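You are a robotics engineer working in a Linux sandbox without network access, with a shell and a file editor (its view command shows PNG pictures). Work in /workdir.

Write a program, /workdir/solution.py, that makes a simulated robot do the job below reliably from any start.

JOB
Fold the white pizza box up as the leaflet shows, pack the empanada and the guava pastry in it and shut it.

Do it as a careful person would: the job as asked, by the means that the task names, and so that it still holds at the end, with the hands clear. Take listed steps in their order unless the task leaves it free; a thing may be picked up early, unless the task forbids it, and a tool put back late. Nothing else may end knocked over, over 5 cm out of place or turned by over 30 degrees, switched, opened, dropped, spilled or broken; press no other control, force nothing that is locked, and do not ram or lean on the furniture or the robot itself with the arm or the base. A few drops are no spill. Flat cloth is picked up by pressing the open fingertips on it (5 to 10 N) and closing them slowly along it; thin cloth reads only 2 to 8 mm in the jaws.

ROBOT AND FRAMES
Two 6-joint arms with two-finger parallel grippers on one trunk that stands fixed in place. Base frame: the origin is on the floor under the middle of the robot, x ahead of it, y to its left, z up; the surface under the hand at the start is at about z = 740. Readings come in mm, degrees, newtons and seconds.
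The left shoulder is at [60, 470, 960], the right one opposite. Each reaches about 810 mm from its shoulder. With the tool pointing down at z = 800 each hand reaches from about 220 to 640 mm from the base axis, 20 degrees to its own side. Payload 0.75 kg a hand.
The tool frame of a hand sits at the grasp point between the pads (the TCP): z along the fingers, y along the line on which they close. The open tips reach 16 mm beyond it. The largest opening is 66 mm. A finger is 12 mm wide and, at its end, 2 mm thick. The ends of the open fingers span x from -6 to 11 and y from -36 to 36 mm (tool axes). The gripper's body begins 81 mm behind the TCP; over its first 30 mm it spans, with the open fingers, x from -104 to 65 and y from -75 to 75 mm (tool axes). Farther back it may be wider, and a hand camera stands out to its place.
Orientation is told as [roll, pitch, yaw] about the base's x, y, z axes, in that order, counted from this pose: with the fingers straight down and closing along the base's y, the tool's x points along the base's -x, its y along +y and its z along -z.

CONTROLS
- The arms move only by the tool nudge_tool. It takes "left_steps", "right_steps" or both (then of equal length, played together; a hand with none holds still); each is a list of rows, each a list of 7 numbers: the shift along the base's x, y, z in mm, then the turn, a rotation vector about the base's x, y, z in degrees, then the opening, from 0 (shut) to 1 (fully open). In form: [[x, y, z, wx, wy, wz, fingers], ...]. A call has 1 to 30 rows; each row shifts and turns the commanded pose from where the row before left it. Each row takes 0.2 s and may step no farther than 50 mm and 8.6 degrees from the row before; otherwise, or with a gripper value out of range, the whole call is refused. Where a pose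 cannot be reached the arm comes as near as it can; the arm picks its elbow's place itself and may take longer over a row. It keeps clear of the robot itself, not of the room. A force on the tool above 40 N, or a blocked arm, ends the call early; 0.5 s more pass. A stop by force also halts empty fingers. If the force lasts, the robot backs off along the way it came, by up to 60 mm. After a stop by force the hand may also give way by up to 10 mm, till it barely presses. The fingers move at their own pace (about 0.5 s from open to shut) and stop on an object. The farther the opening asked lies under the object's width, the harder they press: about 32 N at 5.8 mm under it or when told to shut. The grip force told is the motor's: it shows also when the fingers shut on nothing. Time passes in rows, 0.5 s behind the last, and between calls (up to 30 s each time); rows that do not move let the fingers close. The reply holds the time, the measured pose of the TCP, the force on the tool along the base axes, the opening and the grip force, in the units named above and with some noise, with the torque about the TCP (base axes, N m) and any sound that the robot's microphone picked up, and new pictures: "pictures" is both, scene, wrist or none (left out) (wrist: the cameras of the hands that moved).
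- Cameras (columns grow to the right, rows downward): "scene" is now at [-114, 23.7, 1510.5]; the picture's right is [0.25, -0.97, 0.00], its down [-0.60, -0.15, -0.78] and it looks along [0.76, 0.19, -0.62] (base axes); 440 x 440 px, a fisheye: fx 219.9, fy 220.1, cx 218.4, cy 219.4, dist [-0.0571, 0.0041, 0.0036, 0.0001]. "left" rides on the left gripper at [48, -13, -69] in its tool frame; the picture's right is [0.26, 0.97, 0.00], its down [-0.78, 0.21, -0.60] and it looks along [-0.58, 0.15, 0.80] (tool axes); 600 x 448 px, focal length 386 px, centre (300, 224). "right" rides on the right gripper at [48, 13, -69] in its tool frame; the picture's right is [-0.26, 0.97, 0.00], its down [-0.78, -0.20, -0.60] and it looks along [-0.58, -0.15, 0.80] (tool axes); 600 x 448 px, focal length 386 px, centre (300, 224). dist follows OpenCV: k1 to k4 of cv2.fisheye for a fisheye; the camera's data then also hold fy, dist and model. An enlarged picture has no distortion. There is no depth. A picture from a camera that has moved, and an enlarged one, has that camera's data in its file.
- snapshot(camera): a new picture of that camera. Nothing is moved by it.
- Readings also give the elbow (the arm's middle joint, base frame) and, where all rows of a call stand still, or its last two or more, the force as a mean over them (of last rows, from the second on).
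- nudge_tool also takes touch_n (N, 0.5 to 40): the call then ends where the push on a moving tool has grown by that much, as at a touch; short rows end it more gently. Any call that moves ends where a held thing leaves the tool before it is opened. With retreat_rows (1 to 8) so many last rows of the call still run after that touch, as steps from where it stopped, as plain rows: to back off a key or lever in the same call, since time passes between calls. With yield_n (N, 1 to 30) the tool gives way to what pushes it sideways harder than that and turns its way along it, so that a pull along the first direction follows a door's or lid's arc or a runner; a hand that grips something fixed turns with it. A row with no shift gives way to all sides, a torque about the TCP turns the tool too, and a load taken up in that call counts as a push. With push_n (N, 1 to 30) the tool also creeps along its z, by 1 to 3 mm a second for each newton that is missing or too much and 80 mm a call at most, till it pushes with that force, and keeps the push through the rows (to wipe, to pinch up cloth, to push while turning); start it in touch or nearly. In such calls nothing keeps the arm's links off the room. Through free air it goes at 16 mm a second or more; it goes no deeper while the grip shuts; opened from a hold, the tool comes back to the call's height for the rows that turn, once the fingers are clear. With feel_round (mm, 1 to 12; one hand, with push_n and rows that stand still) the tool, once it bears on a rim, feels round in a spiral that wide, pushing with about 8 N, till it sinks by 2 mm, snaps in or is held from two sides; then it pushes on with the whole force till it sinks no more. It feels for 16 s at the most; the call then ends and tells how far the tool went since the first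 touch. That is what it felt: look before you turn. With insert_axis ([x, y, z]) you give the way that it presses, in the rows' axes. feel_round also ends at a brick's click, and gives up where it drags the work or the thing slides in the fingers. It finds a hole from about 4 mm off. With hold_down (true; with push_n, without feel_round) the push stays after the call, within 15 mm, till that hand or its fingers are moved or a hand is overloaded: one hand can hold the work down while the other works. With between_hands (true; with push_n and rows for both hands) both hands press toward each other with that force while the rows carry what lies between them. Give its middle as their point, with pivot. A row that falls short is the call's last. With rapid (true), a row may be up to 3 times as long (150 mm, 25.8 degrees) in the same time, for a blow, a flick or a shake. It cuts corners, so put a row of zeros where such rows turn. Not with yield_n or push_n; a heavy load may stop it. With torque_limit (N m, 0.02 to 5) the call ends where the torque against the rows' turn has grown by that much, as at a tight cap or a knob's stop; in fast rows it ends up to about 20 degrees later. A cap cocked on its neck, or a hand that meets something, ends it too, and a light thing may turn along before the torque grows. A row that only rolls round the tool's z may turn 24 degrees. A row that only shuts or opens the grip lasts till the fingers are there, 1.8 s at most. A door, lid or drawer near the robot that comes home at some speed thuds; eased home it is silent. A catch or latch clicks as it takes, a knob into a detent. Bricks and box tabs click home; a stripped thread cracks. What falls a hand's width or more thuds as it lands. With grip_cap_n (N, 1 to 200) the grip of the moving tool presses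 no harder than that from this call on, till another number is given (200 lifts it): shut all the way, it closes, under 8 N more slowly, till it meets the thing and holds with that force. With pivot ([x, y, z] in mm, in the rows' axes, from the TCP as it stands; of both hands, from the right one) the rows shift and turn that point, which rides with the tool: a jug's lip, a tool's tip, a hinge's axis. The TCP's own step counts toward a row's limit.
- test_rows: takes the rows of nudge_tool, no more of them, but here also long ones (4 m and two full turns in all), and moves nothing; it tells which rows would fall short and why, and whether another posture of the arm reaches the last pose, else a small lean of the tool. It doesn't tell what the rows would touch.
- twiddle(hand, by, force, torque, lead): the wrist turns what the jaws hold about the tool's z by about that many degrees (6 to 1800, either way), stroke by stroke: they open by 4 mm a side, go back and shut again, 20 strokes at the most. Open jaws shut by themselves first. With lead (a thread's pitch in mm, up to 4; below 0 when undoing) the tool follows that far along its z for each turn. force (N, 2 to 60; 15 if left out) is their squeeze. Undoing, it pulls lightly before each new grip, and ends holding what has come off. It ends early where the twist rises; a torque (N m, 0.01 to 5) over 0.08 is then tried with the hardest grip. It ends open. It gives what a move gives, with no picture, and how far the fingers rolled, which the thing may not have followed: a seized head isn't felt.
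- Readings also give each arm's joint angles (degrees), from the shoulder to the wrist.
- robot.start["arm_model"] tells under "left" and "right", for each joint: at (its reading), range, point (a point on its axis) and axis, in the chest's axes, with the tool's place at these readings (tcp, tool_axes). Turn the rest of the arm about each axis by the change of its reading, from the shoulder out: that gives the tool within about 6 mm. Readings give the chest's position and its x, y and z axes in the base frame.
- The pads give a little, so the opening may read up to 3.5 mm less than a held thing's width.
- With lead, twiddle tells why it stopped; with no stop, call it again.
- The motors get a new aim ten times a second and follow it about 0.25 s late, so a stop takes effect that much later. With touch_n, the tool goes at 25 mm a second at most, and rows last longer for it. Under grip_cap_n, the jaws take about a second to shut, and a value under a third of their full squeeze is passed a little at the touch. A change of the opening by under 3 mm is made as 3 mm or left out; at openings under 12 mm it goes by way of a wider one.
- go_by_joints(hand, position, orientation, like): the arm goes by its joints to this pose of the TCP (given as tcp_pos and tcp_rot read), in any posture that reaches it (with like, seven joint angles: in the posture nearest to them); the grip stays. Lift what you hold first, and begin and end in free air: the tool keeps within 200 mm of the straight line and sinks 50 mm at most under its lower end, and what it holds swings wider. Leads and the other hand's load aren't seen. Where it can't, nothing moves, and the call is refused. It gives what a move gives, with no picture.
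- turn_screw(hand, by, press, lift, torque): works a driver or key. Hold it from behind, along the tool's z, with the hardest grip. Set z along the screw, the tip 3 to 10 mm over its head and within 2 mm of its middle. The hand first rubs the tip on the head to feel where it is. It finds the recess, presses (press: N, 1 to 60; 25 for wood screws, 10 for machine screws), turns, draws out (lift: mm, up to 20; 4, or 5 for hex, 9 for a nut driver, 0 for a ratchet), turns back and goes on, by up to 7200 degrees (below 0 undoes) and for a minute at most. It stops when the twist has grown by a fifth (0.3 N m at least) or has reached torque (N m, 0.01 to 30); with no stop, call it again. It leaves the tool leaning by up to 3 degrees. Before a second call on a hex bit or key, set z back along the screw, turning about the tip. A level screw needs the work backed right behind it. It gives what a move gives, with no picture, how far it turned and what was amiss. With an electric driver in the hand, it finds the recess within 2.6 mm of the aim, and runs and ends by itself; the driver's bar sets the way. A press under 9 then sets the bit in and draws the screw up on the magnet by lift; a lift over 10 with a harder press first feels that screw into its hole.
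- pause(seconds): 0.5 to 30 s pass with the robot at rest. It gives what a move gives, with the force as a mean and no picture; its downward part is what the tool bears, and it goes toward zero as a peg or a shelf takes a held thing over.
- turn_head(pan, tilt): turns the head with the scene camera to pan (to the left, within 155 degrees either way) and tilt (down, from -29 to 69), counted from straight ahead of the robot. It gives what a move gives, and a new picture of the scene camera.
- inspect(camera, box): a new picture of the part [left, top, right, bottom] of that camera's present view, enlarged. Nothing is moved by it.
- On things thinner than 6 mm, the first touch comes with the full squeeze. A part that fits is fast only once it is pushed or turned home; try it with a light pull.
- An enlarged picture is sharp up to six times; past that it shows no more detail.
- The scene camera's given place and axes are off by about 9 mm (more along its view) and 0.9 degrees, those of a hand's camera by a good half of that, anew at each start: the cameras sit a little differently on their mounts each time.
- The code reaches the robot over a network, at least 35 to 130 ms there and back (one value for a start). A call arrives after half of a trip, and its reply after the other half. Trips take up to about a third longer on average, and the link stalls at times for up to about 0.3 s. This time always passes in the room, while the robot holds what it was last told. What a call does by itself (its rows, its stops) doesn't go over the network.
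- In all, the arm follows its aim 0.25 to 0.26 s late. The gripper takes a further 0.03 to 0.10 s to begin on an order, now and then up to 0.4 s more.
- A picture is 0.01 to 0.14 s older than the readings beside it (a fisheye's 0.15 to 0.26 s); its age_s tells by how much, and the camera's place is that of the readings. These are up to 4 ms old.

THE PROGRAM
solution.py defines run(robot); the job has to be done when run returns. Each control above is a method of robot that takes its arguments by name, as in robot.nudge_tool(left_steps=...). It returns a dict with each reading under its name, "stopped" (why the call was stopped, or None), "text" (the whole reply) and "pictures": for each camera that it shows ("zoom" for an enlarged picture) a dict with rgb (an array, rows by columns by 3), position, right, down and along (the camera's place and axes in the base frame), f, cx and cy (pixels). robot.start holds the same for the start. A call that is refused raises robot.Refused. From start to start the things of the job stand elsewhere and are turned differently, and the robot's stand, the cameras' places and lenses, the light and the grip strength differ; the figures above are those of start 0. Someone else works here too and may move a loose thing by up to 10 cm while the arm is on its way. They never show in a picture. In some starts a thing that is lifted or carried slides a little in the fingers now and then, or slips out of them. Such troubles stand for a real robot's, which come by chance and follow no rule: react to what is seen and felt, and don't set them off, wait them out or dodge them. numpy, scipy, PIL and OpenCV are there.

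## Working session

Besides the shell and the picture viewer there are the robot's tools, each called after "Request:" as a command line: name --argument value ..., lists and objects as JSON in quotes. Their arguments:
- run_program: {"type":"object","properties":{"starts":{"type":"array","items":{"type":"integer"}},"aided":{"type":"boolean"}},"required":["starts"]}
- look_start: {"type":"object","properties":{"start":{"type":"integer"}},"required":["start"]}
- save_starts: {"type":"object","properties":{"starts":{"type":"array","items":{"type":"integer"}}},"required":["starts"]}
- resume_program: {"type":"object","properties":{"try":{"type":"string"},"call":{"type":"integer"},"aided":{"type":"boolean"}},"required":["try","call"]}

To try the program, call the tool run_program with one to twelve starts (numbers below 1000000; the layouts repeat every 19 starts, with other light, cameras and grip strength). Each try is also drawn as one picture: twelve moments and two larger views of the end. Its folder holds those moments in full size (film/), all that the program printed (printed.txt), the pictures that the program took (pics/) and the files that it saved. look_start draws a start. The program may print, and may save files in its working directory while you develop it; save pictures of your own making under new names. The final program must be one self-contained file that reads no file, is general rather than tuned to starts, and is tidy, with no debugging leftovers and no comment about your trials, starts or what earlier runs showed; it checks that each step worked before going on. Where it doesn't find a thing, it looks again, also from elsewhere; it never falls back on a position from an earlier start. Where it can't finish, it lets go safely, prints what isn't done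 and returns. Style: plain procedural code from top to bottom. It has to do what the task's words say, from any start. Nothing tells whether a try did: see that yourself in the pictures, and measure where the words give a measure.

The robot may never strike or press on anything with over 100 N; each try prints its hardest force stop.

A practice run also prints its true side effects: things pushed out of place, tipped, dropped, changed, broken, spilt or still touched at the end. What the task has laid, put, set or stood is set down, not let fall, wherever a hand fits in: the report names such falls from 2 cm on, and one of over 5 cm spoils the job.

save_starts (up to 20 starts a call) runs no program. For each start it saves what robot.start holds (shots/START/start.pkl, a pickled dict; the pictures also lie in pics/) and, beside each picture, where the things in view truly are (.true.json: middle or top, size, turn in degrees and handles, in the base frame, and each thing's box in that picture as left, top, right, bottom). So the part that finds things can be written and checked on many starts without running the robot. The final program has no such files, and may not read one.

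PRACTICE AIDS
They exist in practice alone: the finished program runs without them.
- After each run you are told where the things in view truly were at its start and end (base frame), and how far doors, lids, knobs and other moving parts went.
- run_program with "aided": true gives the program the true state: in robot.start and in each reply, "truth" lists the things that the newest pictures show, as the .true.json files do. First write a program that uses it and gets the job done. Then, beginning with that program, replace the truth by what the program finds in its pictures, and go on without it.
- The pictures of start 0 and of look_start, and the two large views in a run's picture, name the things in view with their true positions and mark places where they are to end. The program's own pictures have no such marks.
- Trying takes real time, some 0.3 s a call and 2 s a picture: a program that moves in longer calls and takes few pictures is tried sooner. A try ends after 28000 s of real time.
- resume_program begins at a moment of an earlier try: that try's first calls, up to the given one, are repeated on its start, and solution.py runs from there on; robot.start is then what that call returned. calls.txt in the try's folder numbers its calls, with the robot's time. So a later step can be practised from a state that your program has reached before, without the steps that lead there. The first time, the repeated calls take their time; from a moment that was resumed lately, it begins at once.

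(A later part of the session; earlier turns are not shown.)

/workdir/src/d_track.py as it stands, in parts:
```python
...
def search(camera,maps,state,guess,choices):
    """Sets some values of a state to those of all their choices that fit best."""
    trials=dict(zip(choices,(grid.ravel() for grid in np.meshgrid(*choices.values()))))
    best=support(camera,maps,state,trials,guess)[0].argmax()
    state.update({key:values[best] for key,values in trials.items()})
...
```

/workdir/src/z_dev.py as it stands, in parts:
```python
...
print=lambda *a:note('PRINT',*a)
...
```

Request:
run_program --starts '[9,1,10,4,15,12]' --aided true

```text
start 9: the program ran to its end; ended at 442 s after 227 calls; force stops 4, the hardest at 42 N; side effects: none; picture: runs/083_start9/film.png
truly, at the start (base frame, mm): white pizza box middle [366.0, 150.0, 741.0], turned -13.0 degrees; empanada middle [306.0, -184.0, 755.0], turned -84.0 degrees; white pizza box inside top [367.0, 152.0, 743.0], turned -13.0 degrees; guava pastry middle [406.0, -183.0, 755.0], turned -94.0 degrees; small baking sheet middle [356.0, -184.0, 744.0], turned -90.0 degrees; white pizza box inner wall middle [330.0, -11.0, 741.0], turned to 0.0 degrees (shut 90.0, open 0.0); white pizza box wall top middle [336.0, 16.0, 741.0], turned to -0.0 degrees (shut 90.0, open 0.0); white pizza box front wall middle [342.0, 42.0, 741.0], turned to -0.0 degrees (shut 90.0, open 0.0); white pizza box right front ear middle [444.0, 17.0, 741.0], turned to -0.0 degrees (shut 90.0, open 0.0); white pizza box left side middle [263.0, 174.0, 741.0], turned to 0.0 degrees (shut 90.0, open 0.0); white pizza box left front ear middle [239.0, 64.0, 741.0], turned to -0.0 degrees (shut 90.0, open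 0.0); white pizza box back wall middle [391.0, 258.0, 741.0], turned to -0.0 degrees (shut 90.0, open 0.0); white pizza box right side middle [469.0, 127.0, 741.0], turned to 0.0 degrees (shut 90.0, open 0.0); white pizza box left back ear middle [288.0, 281.0, 741.0], turned to 0.0 degrees (shut 90.0, open 0.0); white pizza box right back ear middle [494.0, 235.0, 741.0], turned to 0.0 degrees (shut 90.0, open 0.0); white pizza box lid middle [414.0, 361.0, 741.0], turned to 0.0 degrees (shut 90.0, open 0.0)
truly, at the end (base frame, mm): white pizza box middle [334.0, 83.0, 741.0], turned 2.0 degrees; empanada middle [306.0, -184.0, 755.0], turned -84.0 degrees; white pizza box inside top [334.0, 85.0, 743.0], turned 2.0 degrees; guava pastry middle [406.0, -183.0, 755.0], turned -94.0 degrees; small baking sheet middle [356.0, -184.0, 744.0], turned -90.0 degrees; white pizza box lid flap middle [321.0, 400.0, 742.0], turned to 0.0 degrees (shut 90.0, open 0.0); white pizza box lid middle [325.0, 299.0, 741.0], turned to 0.0 degrees (shut 90.0, open 0.0); white pizza box right lid wing middle [420.0, 306.0, 742.0], turned to 0.4 degrees (shut 90.0, open 0.0); white pizza box right back ear middle [394.0, 185.0, 769.0], turned to 54.6 degrees (shut 90.0, open 0.0); white pizza box left lid wing middle [229.0, 299.0, 742.0], turned to 0.3 degrees (shut 90.0, open 0.0); white pizza box left back ear middle [265.0, 179.0, 769.0], turned to 54.9 degrees (shut 90.0, open 0.0); white pizza box back wall middle [329.0, 194.0, 741.0], turned to -0.0 degrees (shut 90.0, open 0.0); white pizza box wall top middle [338.0, -29.0, 784.0], turned to 56.2 degrees (shut 90.0, open 0.0); white pizza box inner wall middle [338.0, -12.0, 805.0], turned to 21.5 degrees (shut 90.0, open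 0.0); white pizza box right side middle [420.0, 87.0, 765.0], turned to 78.7 degrees (shut 90.0, open 0.0); white pizza box front wall middle [338.0, -17.0, 761.0], turned to 55.4 degrees (shut 90.0, open 0.0)
truly, parts that move: white pizza box inner wall turns from 90 (shut) to 0 (open) degrees: 0 at the start, -0.9 to 42.5 on the way, 21.5 at the end; white pizza box wall top turns from 90 (shut) to 0 (open) degrees: -0 at the start, -0 to 97.2 on the way, 56.2 at the end; white pizza box front wall turns from 90 (shut) to 0 (open) degrees: -0 at the start, -1.2 to 98.7 on the way, 55.4 at the end; white pizza box right front ear turns from 90 (shut) to 0 (open) degrees: -0 at the start, -13.1 to 144.3 on the way, 81.5 at the end; white pizza box left side turns from 90 (shut) to 0 (open) degrees: 0 at the start, 0 to 147.3 on the way, 78.5 at the end; white pizza box left front ear turns from 90 (shut) to 0 (open) degrees: -0 at the start, -30.4 to 137.8 on the way, 79.9 at the end; white pizza box back wall turns from 90 (shut) to 0 (open) degrees: -0 at the start, -0.5 to 0.3 on the way, -0 at the end; white pizza box right side turns from 90 (shut) to 0 (open) degrees: 0 at the start, 0 to 140.8 on the way, 78.7 at the end

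start 1: the program ran to its end; ended at 710 s after 343 calls; force stops 1, the hardest at 40 N; side effects: none; picture: runs/083_start1/film.png
truly, at the start (base frame, mm): white pizza box middle [360.0, 139.0, 742.0], turned 0.0 degrees; empanada middle [306.0, -127.0, 755.0], turned -86.0 degrees; white pizza box inside top [360.0, 140.0, 743.0], turned 0.0 degrees; guava pastry middle [406.0, -131.0, 755.0], turned -96.0 degrees; small baking sheet middle [356.0, -129.0, 744.0], turned -92.0 degrees; white pizza box inner wall middle [360.0, -27.0, 742.0], turned to 0.0 degrees (shut 90.0, open 0.0); white pizza box back wall middle [359.0, 249.0, 741.0], turned to 0.0 degrees (shut 90.0, open 0.0); white pizza box wall top middle [360.0, 0.0, 742.0], turned to -0.0 degrees (shut 90.0, open 0.0); white pizza box left back ear middle [254.0, 248.0, 741.0], turned to 0.0 degrees (shut 90.0, open 0.0); white pizza box front wall middle [360.0, 28.0, 742.0], turned to -0.0 degrees (shut 90.0, open 0.0); white pizza box right back ear middle [465.0, 249.0, 742.0], turned to 0.0 degrees (shut 90.0, open 0.0); white pizza box lid middle [359.0, 355.0, 741.0], turned to 0.0 degrees (shut 90.0, open 0.0); white pizza box left side middle [254.0, 138.0, 742.0], turned to -0.0 degrees (shut 90.0, open 0.0); white pizza box left front ear middle [255.0, 26.0, 742.0], turned to 0.0 degrees (shut 90.0, open 0.0); white pizza box right side middle [465.0, 139.0, 742.0], turned to -0.0 degrees (shut 90.0, open 0.0); white pizza box left lid wing middle [263.0, 358.0, 742.0], turned to 0.0 degrees (shut 90.0, open 0.0)
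truly, at the end (base frame, mm): white pizza box middle [336.0, 67.0, 741.0], turned 3.0 degrees; white pizza box inside top [336.0, 68.0, 743.0], turned 3.0 degrees; guava pastry middle [367.0, 66.0, 754.0], turned -89.0 degrees; white pizza box back wall middle [332.0, 154.0, 766.0], turned to 87.4 degrees (shut 90.0, open 0.0); white pizza box right back ear middle [387.0, 152.0, 766.0], turned to 90.0 degrees (shut 90.0, open 0.0); small baking sheet middle [357.0, -129.0, 744.0], turned -92.0 degrees; white pizza box left back ear middle [278.0, 148.0, 766.0], turned to 89.4 degrees (shut 90.0, open 0.0); white pizza box lid middle [336.0, 74.0, 790.0], turned to 92.2 degrees (shut 90.0, open 0.0); white pizza box right lid wing middle [414.0, 74.0, 772.0], turned to 88.3 degrees (shut 90.0, open 0.0); white pizza box right side middle [418.0, 70.0, 766.0], turned to 89.5 degrees (shut 90.0, open 0.0); white pizza box left lid wing middle [259.0, 67.0, 772.0], turned to 87.9 degrees (shut 90.0, open 0.0); white pizza box left side middle [255.0, 63.0, 766.0], turned to 89.4 degrees (shut 90.0, open 0.0); white pizza box wall top middle [340.0, -17.0, 790.0], turned to 80.0 degrees (shut 90.0, open 0.0); pizza box leaflet middle [679.0, 229.0, 873.0], turned -95.0 degrees; white pizza box front wall middle [340.0, -20.0, 766.0], turned to 89.5 degrees (shut 90.0, open 0.0); white pizza box left front ear middle [288.0, -19.0, 766.0], turned to 89.6 degrees (shut 90.0, open 0.0)
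truly, parts that move: white pizza box inner wall turns from 90 (shut) to 0 (open) degrees: 0 at the start, -1.9 to 110.8 on the way, 99 at the end; white pizza box back wall turns from 90 (shut) to 0 (open) degrees: 0 at the start, -1.1 to 90.6 on the way, 87.4 at the end; white pizza box wall top turns from 90 (shut) to 0 (open) degrees: -0 at the start, -0.1 to 97.6 on the way, 80 at the end; white pizza box left back ear turns from 90 (shut) to 0 (open) degrees: 0 at the start, -36.9 to 148.5 on the way, 89.4 at the end; white pizza box front wall turns from 90 (shut) to 0 (open) degrees: -0 at the start, -5.5 to 91.7 on the way, 89.5 at the end; white pizza box right back ear turns from 90 (shut) to 0 (open) degrees: 0 at the start, -19.8 to 156.6 on the way, 90 at the end; white pizza box lid turns from 90 (shut) to 0 (open) degrees: 0 at the start, -0.3 to 92.2 on the way, 92.2 at the end; white pizza box left side turns from 90 (shut) to 0 (open) degrees: -0 at the start, -0 to 148.8 on the way, 89.4 at the end

start 10: the program ran to its end; ended at 643 s after 311 calls; force stops 2, the hardest at 45 N; side effects: none; picture: runs/083_start10/film.png
truly, at the start (base frame, mm): white pizza box middle [367.0, 1.0, 741.0], turned 6.0 degrees; empanada middle [392.0, -307.0, 755.0], turned 102.0 degrees; white pizza box inside top [367.0, 3.0, 743.0], turned 6.0 degrees; guava pastry middle [292.0, -318.0, 755.0], turned 92.0 degrees; small baking sheet middle [342.0, -313.0, 744.0], turned 96.0 degrees; white pizza box left side middle [262.0, -11.0, 741.0], turned to 0.0 degrees (shut 90.0, open 0.0); white pizza box left back ear middle [250.0, 99.0, 741.0], turned to 0.0 degrees (shut 90.0, open 0.0); white pizza box back wall middle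 [355.0, 111.0, 741.0], turned to -0.0 degrees (shut 90.0, open 0.0); white pizza box left front ear middle [275.0, -123.0, 741.0], turned to -0.0 degrees (shut 90.0, open 0.0); white pizza box left lid wing middle [248.0, 208.0, 741.0], turned to 0.0 degrees (shut 90.0, open 0.0); white pizza box front wall middle [380.0, -109.0, 741.0], turned to -0.0 degrees (shut 90.0, open 0.0); white pizza box lid middle [343.0, 216.0, 741.0], turned to 0.0 degrees (shut 90.0, open 0.0); white pizza box right side middle [472.0, 13.0, 741.0], turned to 0.0 degrees (shut 90.0, open 0.0); white pizza box right back ear middle [460.0, 122.0, 741.0], turned to 0.0 degrees (shut 90.0, open 0.0); white pizza box inner wall middle [386.0, -163.0, 741.0], turned to 0.0 degrees (shut 90.0, open 0.0); white pizza box wall top middle [383.0, -136.0, 741.0], turned to -0.0 degrees (shut 90.0, open 0.0)
truly, at the end (base frame, mm): white pizza box middle [328.0, 70.0, 741.0], turned 6.0 degrees; white pizza box inside top [328.0, 72.0, 743.0], turned 6.0 degrees; small baking sheet middle [346.0, -311.0, 744.0], turned 96.0 degrees; white pizza box right back ear middle [374.0, 158.0, 766.0], turned to 89.4 degrees (shut 90.0, open 0.0); white pizza box back wall middle [319.0, 157.0, 766.0], turned to 87.3 degrees (shut 90.0, open 0.0); sauce lid middle [380.0, 602.0, 754.0], turned -90.0 degrees; white pizza box left back ear middle [265.0, 148.0, 766.0], turned to 89.4 degrees (shut 90.0, open 0.0); pot divider middle [435.0, 640.0, 766.0], turned -90.0 degrees; drying board middle [385.0, 640.0, 751.0], turned -90.0 degrees; white pizza box lid middle [327.0, 77.0, 789.0], turned to 92.7 degrees (shut 90.0, open 0.0); sauce tub middle [380.0, 678.0, 763.0], turned -90.0 degrees; white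 pizza box right lid wing middle [405.0, 81.0, 771.0], turned to 87.8 degrees (shut 90.0, open 0.0); white pizza box right side middle [409.0, 78.0, 766.0], turned to 89.6 degrees (shut 90.0, open 0.0); carrier lid middle [205.0, 660.0, 748.0], turned -90.0 degrees; white pizza box left lid wing middle [250.0, 66.0, 771.0], turned to 88.8 degrees (shut 90.0, open 0.0); white pizza box left side middle [247.0, 62.0, 766.0], turned to 89.6 degrees (shut 90.0, open 0.0)
truly, parts that move: white pizza box left side turns from 90 (shut) to 0 (open) degrees: 0 at the start, 0 to 146.7 on the way, 89.6 at the end; white pizza box left back ear turns from 90 (shut) to 0 (open) degrees: 0 at the start, -27.9 to 150.5 on the way, 89.4 at the end; white pizza box back wall turns from 90 (shut) to 0 (open) degrees: -0 at the start, -0.6 to 90.6 on the way, 87.3 at the end; white pizza box left front ear turns from 90 (shut) to 0 (open) degrees: -0 at the start, -27.9 to 130.7 on the way, 89.6 at the end; white pizza box left lid wing turns from 90 (shut) to 0 (open) degrees: 0 at the start, -0.6 to 150.6 on the way, 88.8 at the end; white pizza box front wall turns from 90 (shut) to 0 (open) degrees: -0 at the start, -1.6 to 92.5 on the way, 89.4 at the end; white pizza box lid turns from 90 (shut) to 0 (open) degrees: 0 at the start, -0.3 to 96.6 on the way, 92.7 at the end; white pizza box right side turns from 90 (shut) to 0 (open) degrees: 0 at the start, 0 to 142.2 on the way, 89.6 at the end

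start 4: the program ran to its end; ended at 700 s after 320 calls; force stops 0; side effects: none; picture: runs/083_start4/film.png
truly, at the start (base frame, mm): white pizza box middle [292.0, 44.0, 741.0], turned 35.0 degrees; empanada middle [334.0, -317.0, 755.0], turned -65.0 degrees; white pizza box inside top [291.0, 45.0, 743.0], turned 35.0 degrees; guava pastry middle [428.0, -285.0, 755.0], turned -75.0 degrees; white pizza box front wall middle [356.0, -47.0, 741.0], turned to -0.0 degrees (shut 90.0, open 0.0); white pizza box wall top middle [371.0, -69.0, 741.0], turned to -0.0 degrees (shut 90.0, open 0.0); white pizza box right front ear middle [443.0, 13.0, 741.0], turned to -0.0 degrees (shut 90.0, open 0.0); white pizza box inner wall middle [387.0, -91.0, 741.0], turned to -0.0 degrees (shut 90.0, open 0.0); white pizza box right side middle [379.0, 105.0, 741.0], turned to -0.0 degrees (shut 90.0, open 0.0); white pizza box left front ear middle [270.0, -109.0, 741.0], turned to -0.0 degrees (shut 90.0, open 0.0); white pizza box left side middle [206.0, -17.0, 741.0], turned to 0.0 degrees (shut 90.0, open 0.0); white pizza box back wall middle [228.0, 135.0, 741.0], turned to -0.0 degrees (shut 90.0, open 0.0); pizza box leaflet middle [629.0, 5.0, 873.0], turned -92.0 degrees; white pizza box right back ear middle [315.0, 195.0, 741.0], turned to 0.0 degrees (shut 90.0, open 0.0); small baking sheet middle [381.0, -301.0, 744.0], turned -71.0 degrees; white pizza box lid middle [168.0, 221.0, 741.0], turned to -0.0 degrees (shut 90.0, open 0.0)
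truly, at the end (base frame, mm): white pizza box middle [320.0, 79.0, 741.0], turned 2.0 degrees; white pizza box inside top [320.0, 80.0, 743.0], turned 2.0 degrees; guava pastry middle [351.0, 78.0, 754.0], turned -89.0 degrees; small baking sheet middle [381.0, -301.0, 744.0], turned -71.0 degrees; white pizza box back wall middle [317.0, 166.0, 766.0], turned to 87.4 degrees (shut 90.0, open 0.0); white pizza box right back ear middle [372.0, 164.0, 766.0], turned to 89.4 degrees (shut 90.0, open 0.0); white pizza box left back ear middle [262.0, 160.0, 766.0], turned to 89.4 degrees (shut 90.0, open 0.0); sauce lid middle [430.0, 602.0, 754.0], turned -90.0 degrees; white pizza box lid middle [319.0, 86.0, 789.0], turned to 93.2 degrees (shut 90.0, open 0.0); drying board middle [435.0, 640.0, 751.0], turned -90.0 degrees; carrier lid middle [255.0, 660.0, 748.0], turned -90.0 degrees; white pizza box right lid wing middle [397.0, 85.0, 770.0], turned to 87.8 degrees (shut 90.0, open 0.0); white pizza box right side middle [401.0, 81.0, 766.0], turned to 89.6 degrees (shut 90.0, open 0.0); sauce tub middle [430.0, 678.0, 763.0], turned -90.0 degrees; white pizza box left lid wing middle [242.0, 80.0, 770.0], turned to 88.6 degrees (shut 90.0, open 0.0); white pizza box left side middle [238.0, 76.0, 766.0], turned to 89.6 degrees (shut 90.0, open 0.0)
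truly, parts that move: white pizza box front wall turns from 90 (shut) to 0 (open) degrees: -0 at the start, -0.2 to 91.3 on the way, 89.5 at the end; white pizza box wall top turns from 90 (shut) to 0 (open) degrees: -0 at the start, -0 to 98 on the way, 80.6 at the end; white pizza box right front ear turns from 90 (shut) to 0 (open) degrees: -0 at the start, -23.7 to 135.3 on the way, 89.6 at the end; white pizza box inner wall turns from 90 (shut) to 0 (open) degrees: -0 at the start, -0 to 111.1 on the way, 98.4 at the end; white pizza box right side turns from 90 (shut) to 0 (open) degrees: -0 at the start, -0 to 144.7 on the way, 89.6 at the end; white pizza box left front ear turns from 90 (shut) to 0 (open) degrees: -0 at the start, -37 to 130.2 on the way, 89.6 at the end; white pizza box left side turns from 90 (shut) to 0 (open) degrees: 0 at the start, 0 to 148.8 on the way, 89.6 at the end; white pizza box back wall turns from 90 (shut) to 0 (open) degrees: -0 at the start, -0.9 to 90.6 on the way, 87.4 at the end

start 15: the program ran to its end; ended at 505 s after 243 calls; force stops 1, the hardest at 40 N; side effects: none; picture: runs/083_start15/film.png
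truly, at the start (base frame, mm): white pizza box middle [330.0, 35.0, 741.0], turned 24.0 degrees; empanada middle [485.0, -207.0, 755.0], turned -171.0 degrees; white pizza box inside top [330.0, 37.0, 743.0], turned 24.0 degrees; guava pastry middle [491.0, -307.0, 755.0], turned 179.0 degrees; white pizza box back wall middle [286.0, 137.0, 741.0], turned to -0.0 degrees (shut 90.0, open 0.0); white pizza box left side middle [233.0, -7.0, 741.0], turned to 0.0 degrees (shut 90.0, open 0.0); white pizza box right side middle [427.0, 78.0, 741.0], turned to -0.0 degrees (shut 90.0, open 0.0); white pizza box right back ear middle [383.0, 179.0, 741.0], turned to 0.0 degrees (shut 90.0, open 0.0); white pizza box inner wall middle [396.0, -116.0, 741.0], turned to -0.0 degrees (shut 90.0, open 0.0); white pizza box front wall middle [375.0, -66.0, 741.0], turned to -0.0 degrees (shut 90.0, open 0.0); white pizza box left front ear middle [278.0, -110.0, 741.0], turned to -0.0 degrees (shut 90.0, open 0.0); small baking sheet middle [488.0, -257.0, 744.0], turned -177.0 degrees; white pizza box lid middle [244.0, 234.0, 741.0], turned to -0.0 degrees (shut 90.0, open 0.0); white pizza box wall top middle [385.0, -91.0, 741.0], turned to -0.0 degrees (shut 90.0, open 0.0); white pizza box right front ear middle [472.0, -26.0, 741.0], turned to -0.0 degrees (shut 90.0, open 0.0); white pizza box right lid wing middle [330.0, 275.0, 741.0], turned to 0.0 degrees (shut 90.0, open 0.0)
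truly, at the end (base frame, mm): white pizza box middle [331.0, 83.0, 741.0], turned -2.0 degrees; empanada middle [485.0, -207.0, 755.0], turned -171.0 degrees; white pizza box inside top [331.0, 84.0, 743.0], turned -2.0 degrees; guava pastry middle [491.0, -307.0, 755.0], turned 179.0 degrees; white pizza box lid flap middle [336.0, 251.0, 947.0], turned to -0.3 degrees (shut 90.0, open 0.0); white pizza box right lid wing middle [431.0, 225.0, 852.0], turned to 0.3 degrees (shut 90.0, open 0.0); white pizza box lid middle [335.0, 227.0, 849.0], turned to 41.3 degrees (shut 90.0, open 0.0); small baking sheet middle [488.0, -257.0, 744.0], turned -177.0 degrees; white pizza box left lid wing middle [239.0, 231.0, 852.0], turned to 0.2 degrees (shut 90.0, open 0.0); white pizza box right back ear middle [388.0, 163.0, 766.0], turned to 92.1 degrees (shut 90.0, open 0.0); white pizza box back wall middle [334.0, 189.0, 755.0], turned to 35.3 degrees (shut 90.0, open 0.0); white pizza box left back ear middle [279.0, 169.0, 766.0], turned to 85.7 degrees (shut 90.0, open 0.0); sauce lid middle [480.0, 652.0, 754.0], turned -90.0 degrees; white pizza box wall top middle [329.0, -1.0, 790.0], turned to 79.7 degrees (shut 90.0, open 0.0); white pizza box front wall middle [329.0, -4.0, 766.0], turned to 89.5 degrees (shut 90.0, open 0.0); white pizza box right side middle [413.0, 80.0, 766.0], turned to 88.7 degrees (shut 90.0, open 0.0)
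truly, parts that move: white pizza box back wall turns from 90 (shut) to 0 (open) degrees: -0 at the start, -0.3 to 76.1 on the way, 35.3 at the end; white pizza box left side turns from 90 (shut) to 0 (open) degrees: 0 at the start, 0 to 146.6 on the way, 89.8 at the end; white pizza box right side turns from 90 (shut) to 0 (open) degrees: -0 at the start, -0 to 139.5 on the way, 88.7 at the end; white pizza box right back ear turns from 90 (shut) to 0 (open) degrees: 0 at the start, -10.4 to 156.1 on the way, 92.1 at the end; white pizza box inner wall turns from 90 (shut) to 0 (open) degrees: -0 at the start, -0 to 110.9 on the way, 99.3 at the end; white pizza box front wall turns from 90 (shut) to 0 (open) degrees: -0 at the start, -2.4 to 91.3 on the way, 89.5 at the end; white pizza box left front ear turns from 90 (shut) to 0 (open) degrees: -0 at the start, -27.9 to 131.6 on the way, 89.6 at the end; white pizza box lid turns from 90 (shut) to 0 (open) degrees: -0 at the start, -0.3 to 91.6 on the way, 41.3 at the end

start 12: the program ran to its end; ended at 481 s after 234 calls; force stops 3, the hardest at 40 N; side effects: none; picture: runs/083_start12/film.png
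truly, at the start (base frame, mm): white pizza box middle [401.0, 3.0, 741.0], turned -3.0 degrees; empanada middle [391.0, -322.0, 755.0], turned -77.0 degrees; white pizza box inside top [401.0, 4.0, 743.0], turned -3.0 degrees; guava pastry middle [490.0, -311.0, 755.0], turned -87.0 degrees; white pizza box left side middle [295.0, 9.0, 741.0], turned to 0.0 degrees (shut 90.0, open 0.0); white pizza box left front ear middle [289.0, -104.0, 741.0], turned to -0.0 degrees (shut 90.0, open 0.0); white pizza box left back ear middle [302.0, 119.0, 741.0], turned to 0.0 degrees (shut 90.0, open 0.0); white pizza box front wall middle [394.0, -108.0, 741.0], turned to -0.0 degrees (shut 90.0, open 0.0); small baking sheet middle [441.0, -317.0, 744.0], turned -83.0 degrees; white pizza box wall top middle [393.0, -135.0, 741.0], turned to -0.0 degrees (shut 90.0, open 0.0); white pizza box back wall middle [407.0, 113.0, 741.0], turned to -0.0 degrees (shut 90.0, open 0.0); white pizza box inner wall middle [391.0, -162.0, 741.0], turned to 0.0 degrees (shut 90.0, open 0.0); white pizza box right side middle [506.0, -4.0, 741.0], turned to 0.0 degrees (shut 90.0, open 0.0); white pizza box right front ear middle [500.0, -116.0, 741.0], turned to -0.0 degrees (shut 90.0, open 0.0); white pizza box left lid wing middle [318.0, 227.0, 741.0], turned to 0.0 degrees (shut 90.0, open 0.0); white pizza box right back ear middle [513.0, 106.0, 741.0], turned to 0.0 degrees (shut 90.0, open 0.0)
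truly, at the end (base frame, mm): white pizza box middle [329.0, 77.0, 742.0], turned 1.0 degrees; empanada middle [391.0, -322.0, 755.0], turned -77.0 degrees; white pizza box inside top [329.0, 79.0, 743.0], turned 1.0 degrees; guava pastry middle [490.0, -311.0, 755.0], turned -87.0 degrees; small baking sheet middle [441.0, -317.0, 744.0], turned -83.0 degrees; white pizza box wall top middle [331.0, -7.0, 790.0], turned to 79.6 degrees (shut 90.0, open 0.0); white pizza box front wall middle [331.0, -10.0, 766.0], turned to 89.5 degrees (shut 90.0, open 0.0); white pizza box left front ear middle [279.0, -8.0, 766.0], turned to 89.6 degrees (shut 90.0, open 0.0); white pizza box inner wall middle [331.0, -3.0, 767.0], turned to 99.4 degrees (shut 90.0, open 0.0); white pizza box right front ear middle [384.0, -5.0, 766.0], turned to 89.6 degrees (shut 90.0, open 0.0); white pizza box lid flap middle [323.0, 389.0, 784.0], turned to 1.2 degrees (shut 90.0, open 0.0); white pizza box lid middle [325.0, 291.0, 760.0], turned to 13.5 degrees (shut 90.0, open 0.0); white pizza box right back ear middle [383.0, 162.0, 766.0], turned to 89.5 degrees (shut 90.0, open 0.0); white pizza box right lid wing middle [420.0, 296.0, 761.0], turned to 0.5 degrees (shut 90.0, open 0.0); white pizza box left back ear middle [273.0, 160.0, 766.0], turned to 87.6 degrees (shut 90.0, open 0.0); white pizza box left lid wing middle [229.0, 292.0, 761.0], turned to 0.4 degrees (shut 90.0, open 0.0)
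truly, parts that move: white pizza box left side turns from 90 (shut) to 0 (open) degrees: 0 at the start, 0 to 147.3 on the way, 89.8 at the end; white pizza box left front ear turns from 90 (shut) to 0 (open) degrees: -0 at the start, -30.2 to 129.5 on the way, 89.6 at the end; white pizza box left back ear turns from 90 (shut) to 0 (open) degrees: 0 at the start, -30.1 to 148.6 on the way, 87.6 at the end; white pizza box front wall turns from 90 (shut) to 0 (open) degrees: -0 at the start, -2 to 90.6 on the way, 89.5 at the end; white pizza box wall top turns from 90 (shut) to 0 (open) degrees: -0 at the start, -0 to 98.1 on the way, 79.6 at the end; white pizza box back wall turns from 90 (shut) to 0 (open) degrees: -0 at the start, -0.7 to 0.4 on the way, -0 at the end; white pizza box inner wall turns from 90 (shut) to 0 (open) degrees: 0 at the start, 0 to 111 on the way, 99.4 at the end; white pizza box right side turns from 90 (shut) to 0 (open) degrees: 0 at the start, 0 to 141.6 on the way, 88.7 at the end
```

```bash
cd /workdir && cat > dev/h.sh <<'E'
#!/bin/bash
# summary of a run: retries, hitches, tracker errors
for d in /workdir/runs/$1_start*; do echo "--- $(basename $d)"; python3 - $d <<'P'
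import sys,re
L=open(sys.argv[1]+'/log.txt').read().split('\n'); st=''; sc=[]; errs=[]
for l in L:
    if l.startswith('=='): st=' '.join(l.split()[1:2])+'@'+(re.search(r'call (\d+)',l) or [0,'?'])[1]; last=l
    if 'score' in l: sc.append(float(l.split()[-1]))
    if l.startswith(('RETRY','HITCH','FAILED','CRASH','PRINT')): print('  ',st,l[:170])
    if 'look' in l and 'err' in l:
        e=[float(x) for x in re.search(r'\[(.*?)\]',l)[1].split()]; errs.append(e)
        if max(map(abs,e[:2]))>4 or abs(e[2])>1.3 or any(abs(int(a)-int(b))>8 for a,b in re.findall(r'=(-?\d+)\((-?\d+)\)',l)): print('  ',st,l.strip()[:150])
print('  ',last,'| min score',sorted(sc)[:3])
P
done
E
chmod +x dev/h.sh; dev/h.sh 083; cat dev/l.sh
```

```text
--- 083_start1
   2@35 look fold_wall:16 err [-0.2 -1.   0.1] LBE=3(-12) LS=61(86)
   2@35 RETRY fold the near side wall
   2@35 look dev_run:10 err [-0.4 -1.1  0.1] LBE=-1(-12)
   7@111 HITCH raise the front wall crease_ridge:13 the inner wall is not in the jaws
   7@111 RETRY raise the front wall
   7@111 HITCH raise the front wall crease_ridge:13 the inner wall is not in the jaws
   7@111 RETRY raise the front wall
   8@177 HITCH roll the front wall in creep:4 stopped in row 2 (right hand): the force on the tool passed its limit at 40 N (the readings are from after the stop); the commanded p
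   8@177 RETRY roll the front wall in
   17@324 look shut_lid:29 err [1.7 1.6 0.4] LBE=85(90) FLAP=92(103)
   == END call 343 t 709.70 23:34:16 | min score [0.15, 0.19, 0.21]
--- 083_start10
   7@102 HITCH raise the front wall crease_ridge:8 stopped in row 7 (left hand): the force on the tool passed its limit at 45 N (the readings are from after the stop); the command
   7@102 RETRY raise the front wall
   8@144 HITCH roll the front wall in creep:4 stopped in row 2 (right hand): the force on the tool passed its limit at 40 N (the readings are from after the stop); the commanded p
   8@144 RETRY roll the front wall in
   8@144 look dev_run:10 err [ 0.7  1.6 -0.2] WT=9(32)
   8@144 look look_again:2 err [0.9 1.3 0. ] WT=14(32) FW=68(48)
   8@144 look roll_front:20 err [1.  1.2 0. ] LFE=96(90) FW=80(90)
   == END call 311 t 642.50 23:32:50 | min score [0.21, 0.22, 0.23]
--- 083_start12
   11@195 HITCH raise the back wall raise_back:14 stopped in row 6 (left hand): the force on the tool passed its limit at 40 N (the readings are from after the stop); the commanded
   11@195 RETRY raise the back wall
   11@195 HITCH raise the back wall raise_back:18 stopped in row 11 (left hand): the force on the tool passed its limit at 40 N (the readings are from after the stop); the commande
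   11@195 RETRY raise the back wall
   11@195 HITCH raise the back wall raise_back:18 stopped in row 13 (left hand): the force on the tool passed its limit at 40 N (the readings are from after the stop); the commande
   11@195 FAILED raise the back wall
   == 11 raise the back wall call 195 t 409.60 cpu 27.40 23:22:06 | min score [0.18, 0.2, 0.2]
--- 083_start15
   3@57 look look_again:2 err [-2.1 -1.   0.2] LFE=-3(-12)
   7@96 look crease_ridge:23 err [-0.4  0.9 -0.1] LS=89(79)
   8@118 HITCH roll the front wall in creep:4 stopped in row 2 (right hand): the force on the tool passed its limit at 40 N (the readings are from after the stop); the commanded p
   8@118 RETRY roll the front wall in
   12@207 HITCH fold the near wing fold_wing:7 a pose was out of reach
   12@207 RETRY fold the near wing
   12@207 HITCH fold the near wing fold_wing:7 a pose was out of reach
   12@207 RETRY fold the near wing
   12@207 HITCH fold the near wing fold_wing:7 a pose was out of reach
   12@207 FAILED fold the near wing
   == 12 fold the near wing call 207 t 441.60 cpu 25.78 23:23:57 | min score [0.15, 0.17, 0.2]
--- 083_start4
   1@21 RETRY fold the far side wall
   1@21 look dev_run:10 err [-0.4 -1.2  0. ] LBE=9(0)
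   1@21 look fold_wall:16 err [-1.1 -1.  -0.6] RBE=2(-9) LBE=7(0)
   2@64 RETRY fold the near side wall
   2@64 look fold_wall:16 err [-0.6 -0.8 -0.4] LBE=3(-16)
   3@113 look look_again:2 err [-1.4 -1.5 -0.1] LFE=2(-16) LBE=3(-16)
   3@113 look fold_front_e:10 err [-1.4 -1.6  0.1] LBE=2(-16)
   4@121 look slide:11 err [-0.6 -1.1 -0.5] LBE=3(-16)
   4@121 look look_again:2 err [ 0.5  0.2 -0. ] LBE=2(-16)
   4@121 look fold_front_e:10 err [ 0.8 -0.1 -0. ] LBE=2(-16)
   == END call 320 t 700.20 23:35:13 | min score [0.17, 0.17, 0.18]
--- 083_start9
   7@108 HITCH raise the front wall crease_ridge:8 stopped in row 6 (left hand): the force on the tool passed its limit at 41 N (the readings are from after the stop); the command
   7@108 RETRY raise the front wall
   8@150 HITCH roll the front wall in creep:4 stopped in row 2 (left hand): the force on the tool passed its limit at 42 N (the readings are from after the stop); the commanded po
   8@150 RETRY roll the front wall in
   8@150 HITCH roll the front wall in creep:4 stopped in row 1 (right hand): the force on the tool passed its limit at 40 N (the readings are from after the stop); the commanded p
   8@150 RETRY roll the front wall in
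   8@150 HITCH roll the front wall in creep:4 stopped in row 1 (right hand): the force on the tool passed its limit at 40 N (the readings are from after the stop); the commanded p
   8@150 FAILED roll the front wall in
   == 8 roll the front wall in call 150 t 326.20 cpu 20.41 23:17:35 | min score [0.15, 0.21, 0.22]
#!/bin/bash
# l.sh run [first stage] [last stage]
r=$(ls -d /workdir/runs/${1}* | tail -1); echo $r; a=${2:-0}; b=$((${3:-98}+1))
awk -v a=$a -v b=$b '/^== [0-9]/{on=($2>=a&&$2<b)} /^== END/{on=1} on' $r/log.txt | sed -z 's/\n     >/ >/g' | sed 's/ cpu .*[0-9]:[0-9][0-9]//; s/(the readings are from.*//; s/,741,/,/; s/,742,/,/; s/,0)/)/g' | awk '!(/let_go:/ && !/>/)' | cut -c1-${W:-170}; tail -5 $r/printed.txt
```

```bash
cd /workdir && sed -i 's#^r=.*tail -1); echo $r;#r=/workdir/runs/$1; [ -d $r ] || r=$(ls -d /workdir/runs/${1}* | tail -1); echo $r;#' dev/l.sh && sed -i "s#| awk '!(/let_go:/ \&\& !/>/)'#| awk '!(/let_go:/ \&\& !/>/) \&\& !/^   score/ \&\& !/^   text/'#" dev/l.sh && dev/l.sh 083_start9 7 8 | head -120
```

```text
/workdir/runs/083_start9
== 7 raise the front wall call 108 t 245.10
109 crease_ridge:2 r -39,-516,154 e -0,1,0 F 8,2,-2 w0/26 > box=(345,140,2)
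110 pin:4 l -2,42,2 e -2,0,-1 F -3,4,27 w0/26
   look look_again:2 err [1.5 0.2 0.6]
113 scoop:3 r 4,-196,18 e -1,-1,-2 F 1,1,3 w66/0
114 touch_down:2 r 4,-196,-2 e -1,-1,-3 F 3,2,14 w66/0
115 scoop:5 l -2,48,2 e -2,0,-1 F -2,7,26 w0/26
115 scoop:5 r 2,-185,-1 e -3,-2,-2 F -12,-23,2 w66/0
116 scoop:7 r -2,-164,45 e -7,8,3 F -0,0,-5 w66/0
117 touch_down:2 r 7,-185,-1 e 2,1,-1 F -2,-3,8 w66/0
118 scoop:11 r 8,-184,-1 e 3,-9,-1 F -14,-32,17 w66/0
119 crease_ridge:8 l 0,47,5 e 0,0,0 F 2,-0,0 w0/0
119 crease_ridge:8 r 12,-180,8 e 0,0,0 F 3,4,-1 w66/0 > box=(349,143,3)
HITCH raise the front wall crease_ridge:8 stopped in row 6 (left hand): the force on the tool passed its limit at 41 N 
121 let_go:7 l -4,72,56 e -2,2,-4 F 6,-6,-6 w12/0 > box=(347,147,3)
RETRY raise the front wall
   seen [344.  150.2   3.8] LS=88 LBE=56 LFE=72 RS=86 RBE=55 RFE=79
   look dev_run:10 err [1.5 0.7 0.6]
129 crease_ridge:2 r -49,-517,170 e -1,1,-0 F -4,-1,-1 w66/0
130 pin:4 l -2,43,3 e -2,1,-0 F -3,4,25 w0/26
   look look_again:2 err [ 1.1 -0.3  0.6]
133 scoop:3 r -1,-195,18 e -1,-0,-2 F 1,2,3 w66/0
134 touch_down:2 r -1,-195,-2 e -1,-0,-3 F -1,-1,10 w66/0
135 scoop:5 l -2,45,3 e -2,1,-0 F -2,11,25 w0/26
135 scoop:5 r -4,-185,-2 e -4,-3,-3 F -13,-25,4 w66/0
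136 scoop:7 r -3,-165,47 e -3,6,6 F -2,-6,-4 w66/0 > FW=12 WT=26 IW=15
137 touch_down:2 r 2,-185,-1 e 2,1,-1 F 2,0,4 w66/0 > FW=-0 WT=8 IW=0
138 scoop:11 r -4,-172,-1 e -4,3,-1 F -5,-9,8 w66/0
139 crease_ridge:8 l -2,45,3 e -2,1,-0 F -4,5,22 w0/26
139 crease_ridge:8 r 2,-136,21 e 2,-4,-5 F -7,-10,4 w66/0 > LS=85 FW=22 WT=17 IW=5
140 crease_ridge:10 r -0,-133,22 e -0,-2,-3 F 2,2,2 w8/1 > LS=79 FW=27 WT=11 IW=1
141 crease_ridge:13 r -0,-130,25 e -0,-1,-2 F 6,9,-9 w2/33 > WT=13 IW=4
142 crease_ridge:16 r 1,-134,4 e 1,0,-1 F -10,-13,8 w2/33 > FW=-0 WT=85 IW=10
144 crease_ridge:18 r 1,-129,27 e 1,-3,-5 F -8,-13,-0 w2/33 > FW=27 WT=52 IW=3
145 crease_ridge:19 r -2,-126,29 e -2,-0,-3 F 1,-1,-6 w33/0 > FW=16
146 crease_ridge:20 r -2,-129,2 e -2,0,-3 F -7,-7,4 w66/0 > FW=12 WT=48 IW=1
147 crease_ridge:21 r -2,-91,43 e -2,1,-1 F -7,-11,2 w66/0 > LS=76 RS=80 LFE=90 RFE=88 FW=83
148 crease_ridge:22 r -0,-179,75 e -0,1,2 F 7,7,-5 w66/0 > LFE=72 RFE=79 FW=40
149 crease_ridge:23 r -55,-548,156 e -1,1,2 F 8,3,-1 w66/0
   seen [344.6 149.6   3.7] FW=37 WT=28 LS=77 LBE=58 LFE=72 RS=82 RBE=55 RFE=80
   look crease_ridge:23 err [1.  0.5 0.3]
== 8 roll the front wall in call 150 t 326.20
151 slide:9 l -1,42,3 e -1,-0,-0 F -0,0,11 w0/26
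152 drag:9 l 0,43,3 e 2,1,0 F -3,10,13 w0/26 > FW=36 box=(336,82,2)
153 drag:12 l -2,35,3 e 2,1,0 F -2,10,14 w0/26 > box=(334,75,2)
154 drag:13 l -2,40,4 e -1,-1,1 F 4,-9,-2 w0/26 > box=(334,79,2)
155 slide:11 l 40,265,197 e 0,1,1 F -0,-0,-6 w0/26
   look slide:11 err [1.2 0.8 0.2]
157 pin:4 l -1,44,3 e -1,2,-0 F -2,6,26 w0/26
   look look_again:2 err [0.6 2.2 0.1]
159 roll_front:10 r -0,-144,60 e -0,-0,-0 F -6,-5,3 w50/0
160 creep:4 r -1,-131,61 e -1,-0,-1 F -6,-7,2 w50/0
161 creep:4 r -1,-102,69 e -2,-0,-3 F -7,-7,2 w50/0 > LFE=79 FW=58 WT=56
162 creep:4 r -1,-84,70 e -3,-0,-4 F -8,-8,1 w50/0 > LFE=83 RFE=84 FW=70 WT=58
163 creep:4 r -2,-64,65 e -4,1,-5 F -1,-2,6 w37/1 > LFE=100 RFE=97 FW=86 IW=3
164 creep:4 r -1,-56,60 e -5,3,-4 F -6,-10,5 w37/0 > LS=80 LFE=109 RFE=107 FW=93 WT=61
165 creep:4 r -1,-55,56 e -5,4,-3 F -6,-9,7 w37/1 > LS=83 RS=83 WT=67 IW=7
166 creep:4 r -1,-56,53 e -5,5,-0 F -4,-6,11 w35/4 > LS=84 RS=84 RFE=108 WT=71 IW=10
167 creep:4 r -1,-59,42 e -5,3,-3 F -6,-7,10 w35/2 > LS=90 RS=92 LFE=91 RFE=101 FW=90 WT=92 IW=13
169 creep:4 l -1,43,2 e -1,2,-0 F -7,13,31 w0/26
169 creep:4 r 0,-58,40 e -3,4,1 F -6,-7,19 w33/4 > IW=17
169 creep:4 r 0,-58,40 e -3,4,1 F -6,-7,19 w33/4
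170 creep:4 r -1,-62,25 e 0,0,0 F 3,5,-1 w29/3 > RFE=90 WT=97 IW=42
HITCH roll the front wall in creep:4 stopped in row 2 (left hand): the force on the tool passed its limit at 42 N 
175 let_go:6 r -1,-62,26 e -0,0,1 F 0,1,0 w41/0 > RS=90 FW=88 WT=95 IW=35
176 let_go:7 r 1,-76,87 e 2,-1,3 F 7,10,-3 w41/0 > LS=87 RS=83 LFE=84 RFE=82 FW=50 WT=56 IW=21
RETRY roll the front wall in
   seen [332.8  84.4   2.8] FW=49 WT=40 LS=87 LBE=57 LFE=85 RS=86 RBE=57 RFE=81
   look dev_run:10 err [1.8 1.8 0.5]
180 pin:4 l -1,44,2 e -1,2,-0 F -4,5,23 w0/26 > box=(336,79,2)
   look look_again:2 err [1.5 1.5 0.4]
182 roll_front:10 r -0,-114,72 e -0,-1,0 F -5,-7,3 w50/0
183 creep:4 r 1,-103,64 e 1,1,-0 F -6,-6,3 w50/0
184 creep:4 r -2,-94,64 e -1,-1,-2 F -6,-7,2 w50/0 > FW=54 WT=59
185 creep:4 r -1,-79,64 e -2,-1,-4 F -7,-8,3 w50/0 > RS=82 LFE=86 RFE=84 FW=66 WT=62
186 creep:4 r 2,-60,70 e 0,3,5 F 1,-2,11 w36/0 > LS=85 LFE=90 RFE=96 FW=87 WT=52
187 creep:4 r 2,-56,68 e 2,5,10 F -5,-11,16 w35/0 > LFE=94 RFE=100 FW=91 WT=50
188 creep:4 r 3,-55,66 e 4,7,18 F -7,-14,21 w35/0 > LFE=97
189 creep:4 r 3,-54,64 e 6,9,25 F -7,-15,26 w35/0 > LFE=104
190 creep:4 r 3,-53,62 e 7,9,29 F -9,-18,31 w35/0 > LFE=111
191 creep:4 r 3,-52,61 e 0,0,0 F 2,2,7 w36/2 > LFE=106 RFE=102 WT=53
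HITCH roll the front wall in creep:4 stopped in row 1 (right hand): the force on the tool passed its limit at 40 N 
192 let_go:6 l -1,43,6 e -0,-2,3 F -1,-1,10 w11/0 > LFE=94 RFE=96 box=(336,82,3)
193 let_go:7 l -3,69,56 e -0,1,-2 F 5,-6,-7 w12/0 > LFE=88 RFE=88 FW=83 WT=57 box=(336,87,3)
196 let_go:6 r 4,-52,61 e 0,0,-0 F -1,-2,2 w48/0 > LFE=87 RFE=86 FW=74 WT=65 box=(336,94,3)
197 let_go:7 r 2,-74,113 e -0,-2,-3 F 7,9,-4 w48/0 > LFE=82 RFE=81 FW=52 WT=56
RETRY roll the front wall in
   seen [332.9  98.2   3.2] FW=52 WT=40 LS=85 LBE=56 LFE=87 RS=85 RBE=56 RFE=82
   look dev_run:10 err [1.5 0.5 0.5]
201 slide:9 l -1,42,3 e -1,-0,-0 F -5,3,17 w0/26
202 drag:9 l 1,42,3 e 1,0,0 F -4,10,13 w0/26 > FW=50 box=(336,76,3)
203 drag:12 l -0,36,3 e 3,-0,0 F -4,11,13 w0/26 > box=(336,70,3)
204 drag:13 l -1,39,4 e -0,-3,1 F 4,-7,-2 w0/25 > box=(335,73,3)
205 slide:11 l 37,263,197 e -0,-1,1 F 1,-0,-6 w0/26
   look slide:11 err [1.2 0.7 0.5]
207 pin:4 l -1,43,3 e -1,1,-0 F -3,5,22 w0/25
   look look_again:2 err [1.9 2.1 0.2]
209 roll_front:10 r 0,-113,72 e 0,1,-1 F -6,-7,2 w51/0
210 creep:4 r -0,-103,64 e -0,1,-1 F -5,-6,4 w51/0
211 creep:4 r -0,-94,65 e -0,0,-3 F -6,-8,2 w51/0 > LS=83 FW=56
212 creep:4 r -1,-80,66 e -1,-1,-3 F -7,-7,2 w51/0 > LFE=84 RFE=84 FW=65 WT=60
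213 creep:4 r -2,-61,71 e -3,3,4 F -2,-3,11 w36/0 > RS=80 LFE=95 RFE=99 FW=89 WT=51
214 creep:4 r -1,-55,67 e -3,6,10 F -10,-15,17 w36/0 > LS=81 LFE=108 RFE=106 FW=93
215 creep:4 r -1,-54,65 e -3,9,17 F -13,-16,23 w36/0 > LFE=117 RFE=113
216 creep:4 r -1,-49,63 e -4,14,24 F -13,-14,27 w35/0 > LS=73 RS=77 LFE=132 RFE=144 FW=99
217 creep:4 r -0,-50,53 e -4,12,19 F -12,-12,24 w36/10 > LS=76 LFE=137 RFE=136 WT=54
218 creep:4 r -0,-51,52 e -4,13,25 F -16,-19,30 w35/7
219 creep:4 r 2,-51,52 e 0,0,0 F 5,4,4 w38/9 > FW=97 WT=55 IW=23
HITCH roll the front wall in creep:4 stopped in row 1 (right hand): the force on the tool passed its limit at 40 N 
220 let_go:6 l -2,41,6 e 0,-3,3 F 1,-3,7 w11/0 > box=(336,75,3)
221 let_go:7 l -5,67,55 e -1,2,-3 F 6,-6,-6 w12/0 > LFE=135
224 let_go:6 r 2,-51,51 e -0,1,-1 F -1,-2,2 w48/1 > LS=78 RS=79 LFE=127 RFE=126 FW=94 WT=57 box=(336,78,3)
225 let_go:7 r -1,-72,107 e -2,-3,-2 F 8,9,-4 w48/0 > LFE=80 RFE=82 FW=55 box=(334,83,2)
FAILED roll the front wall in
```

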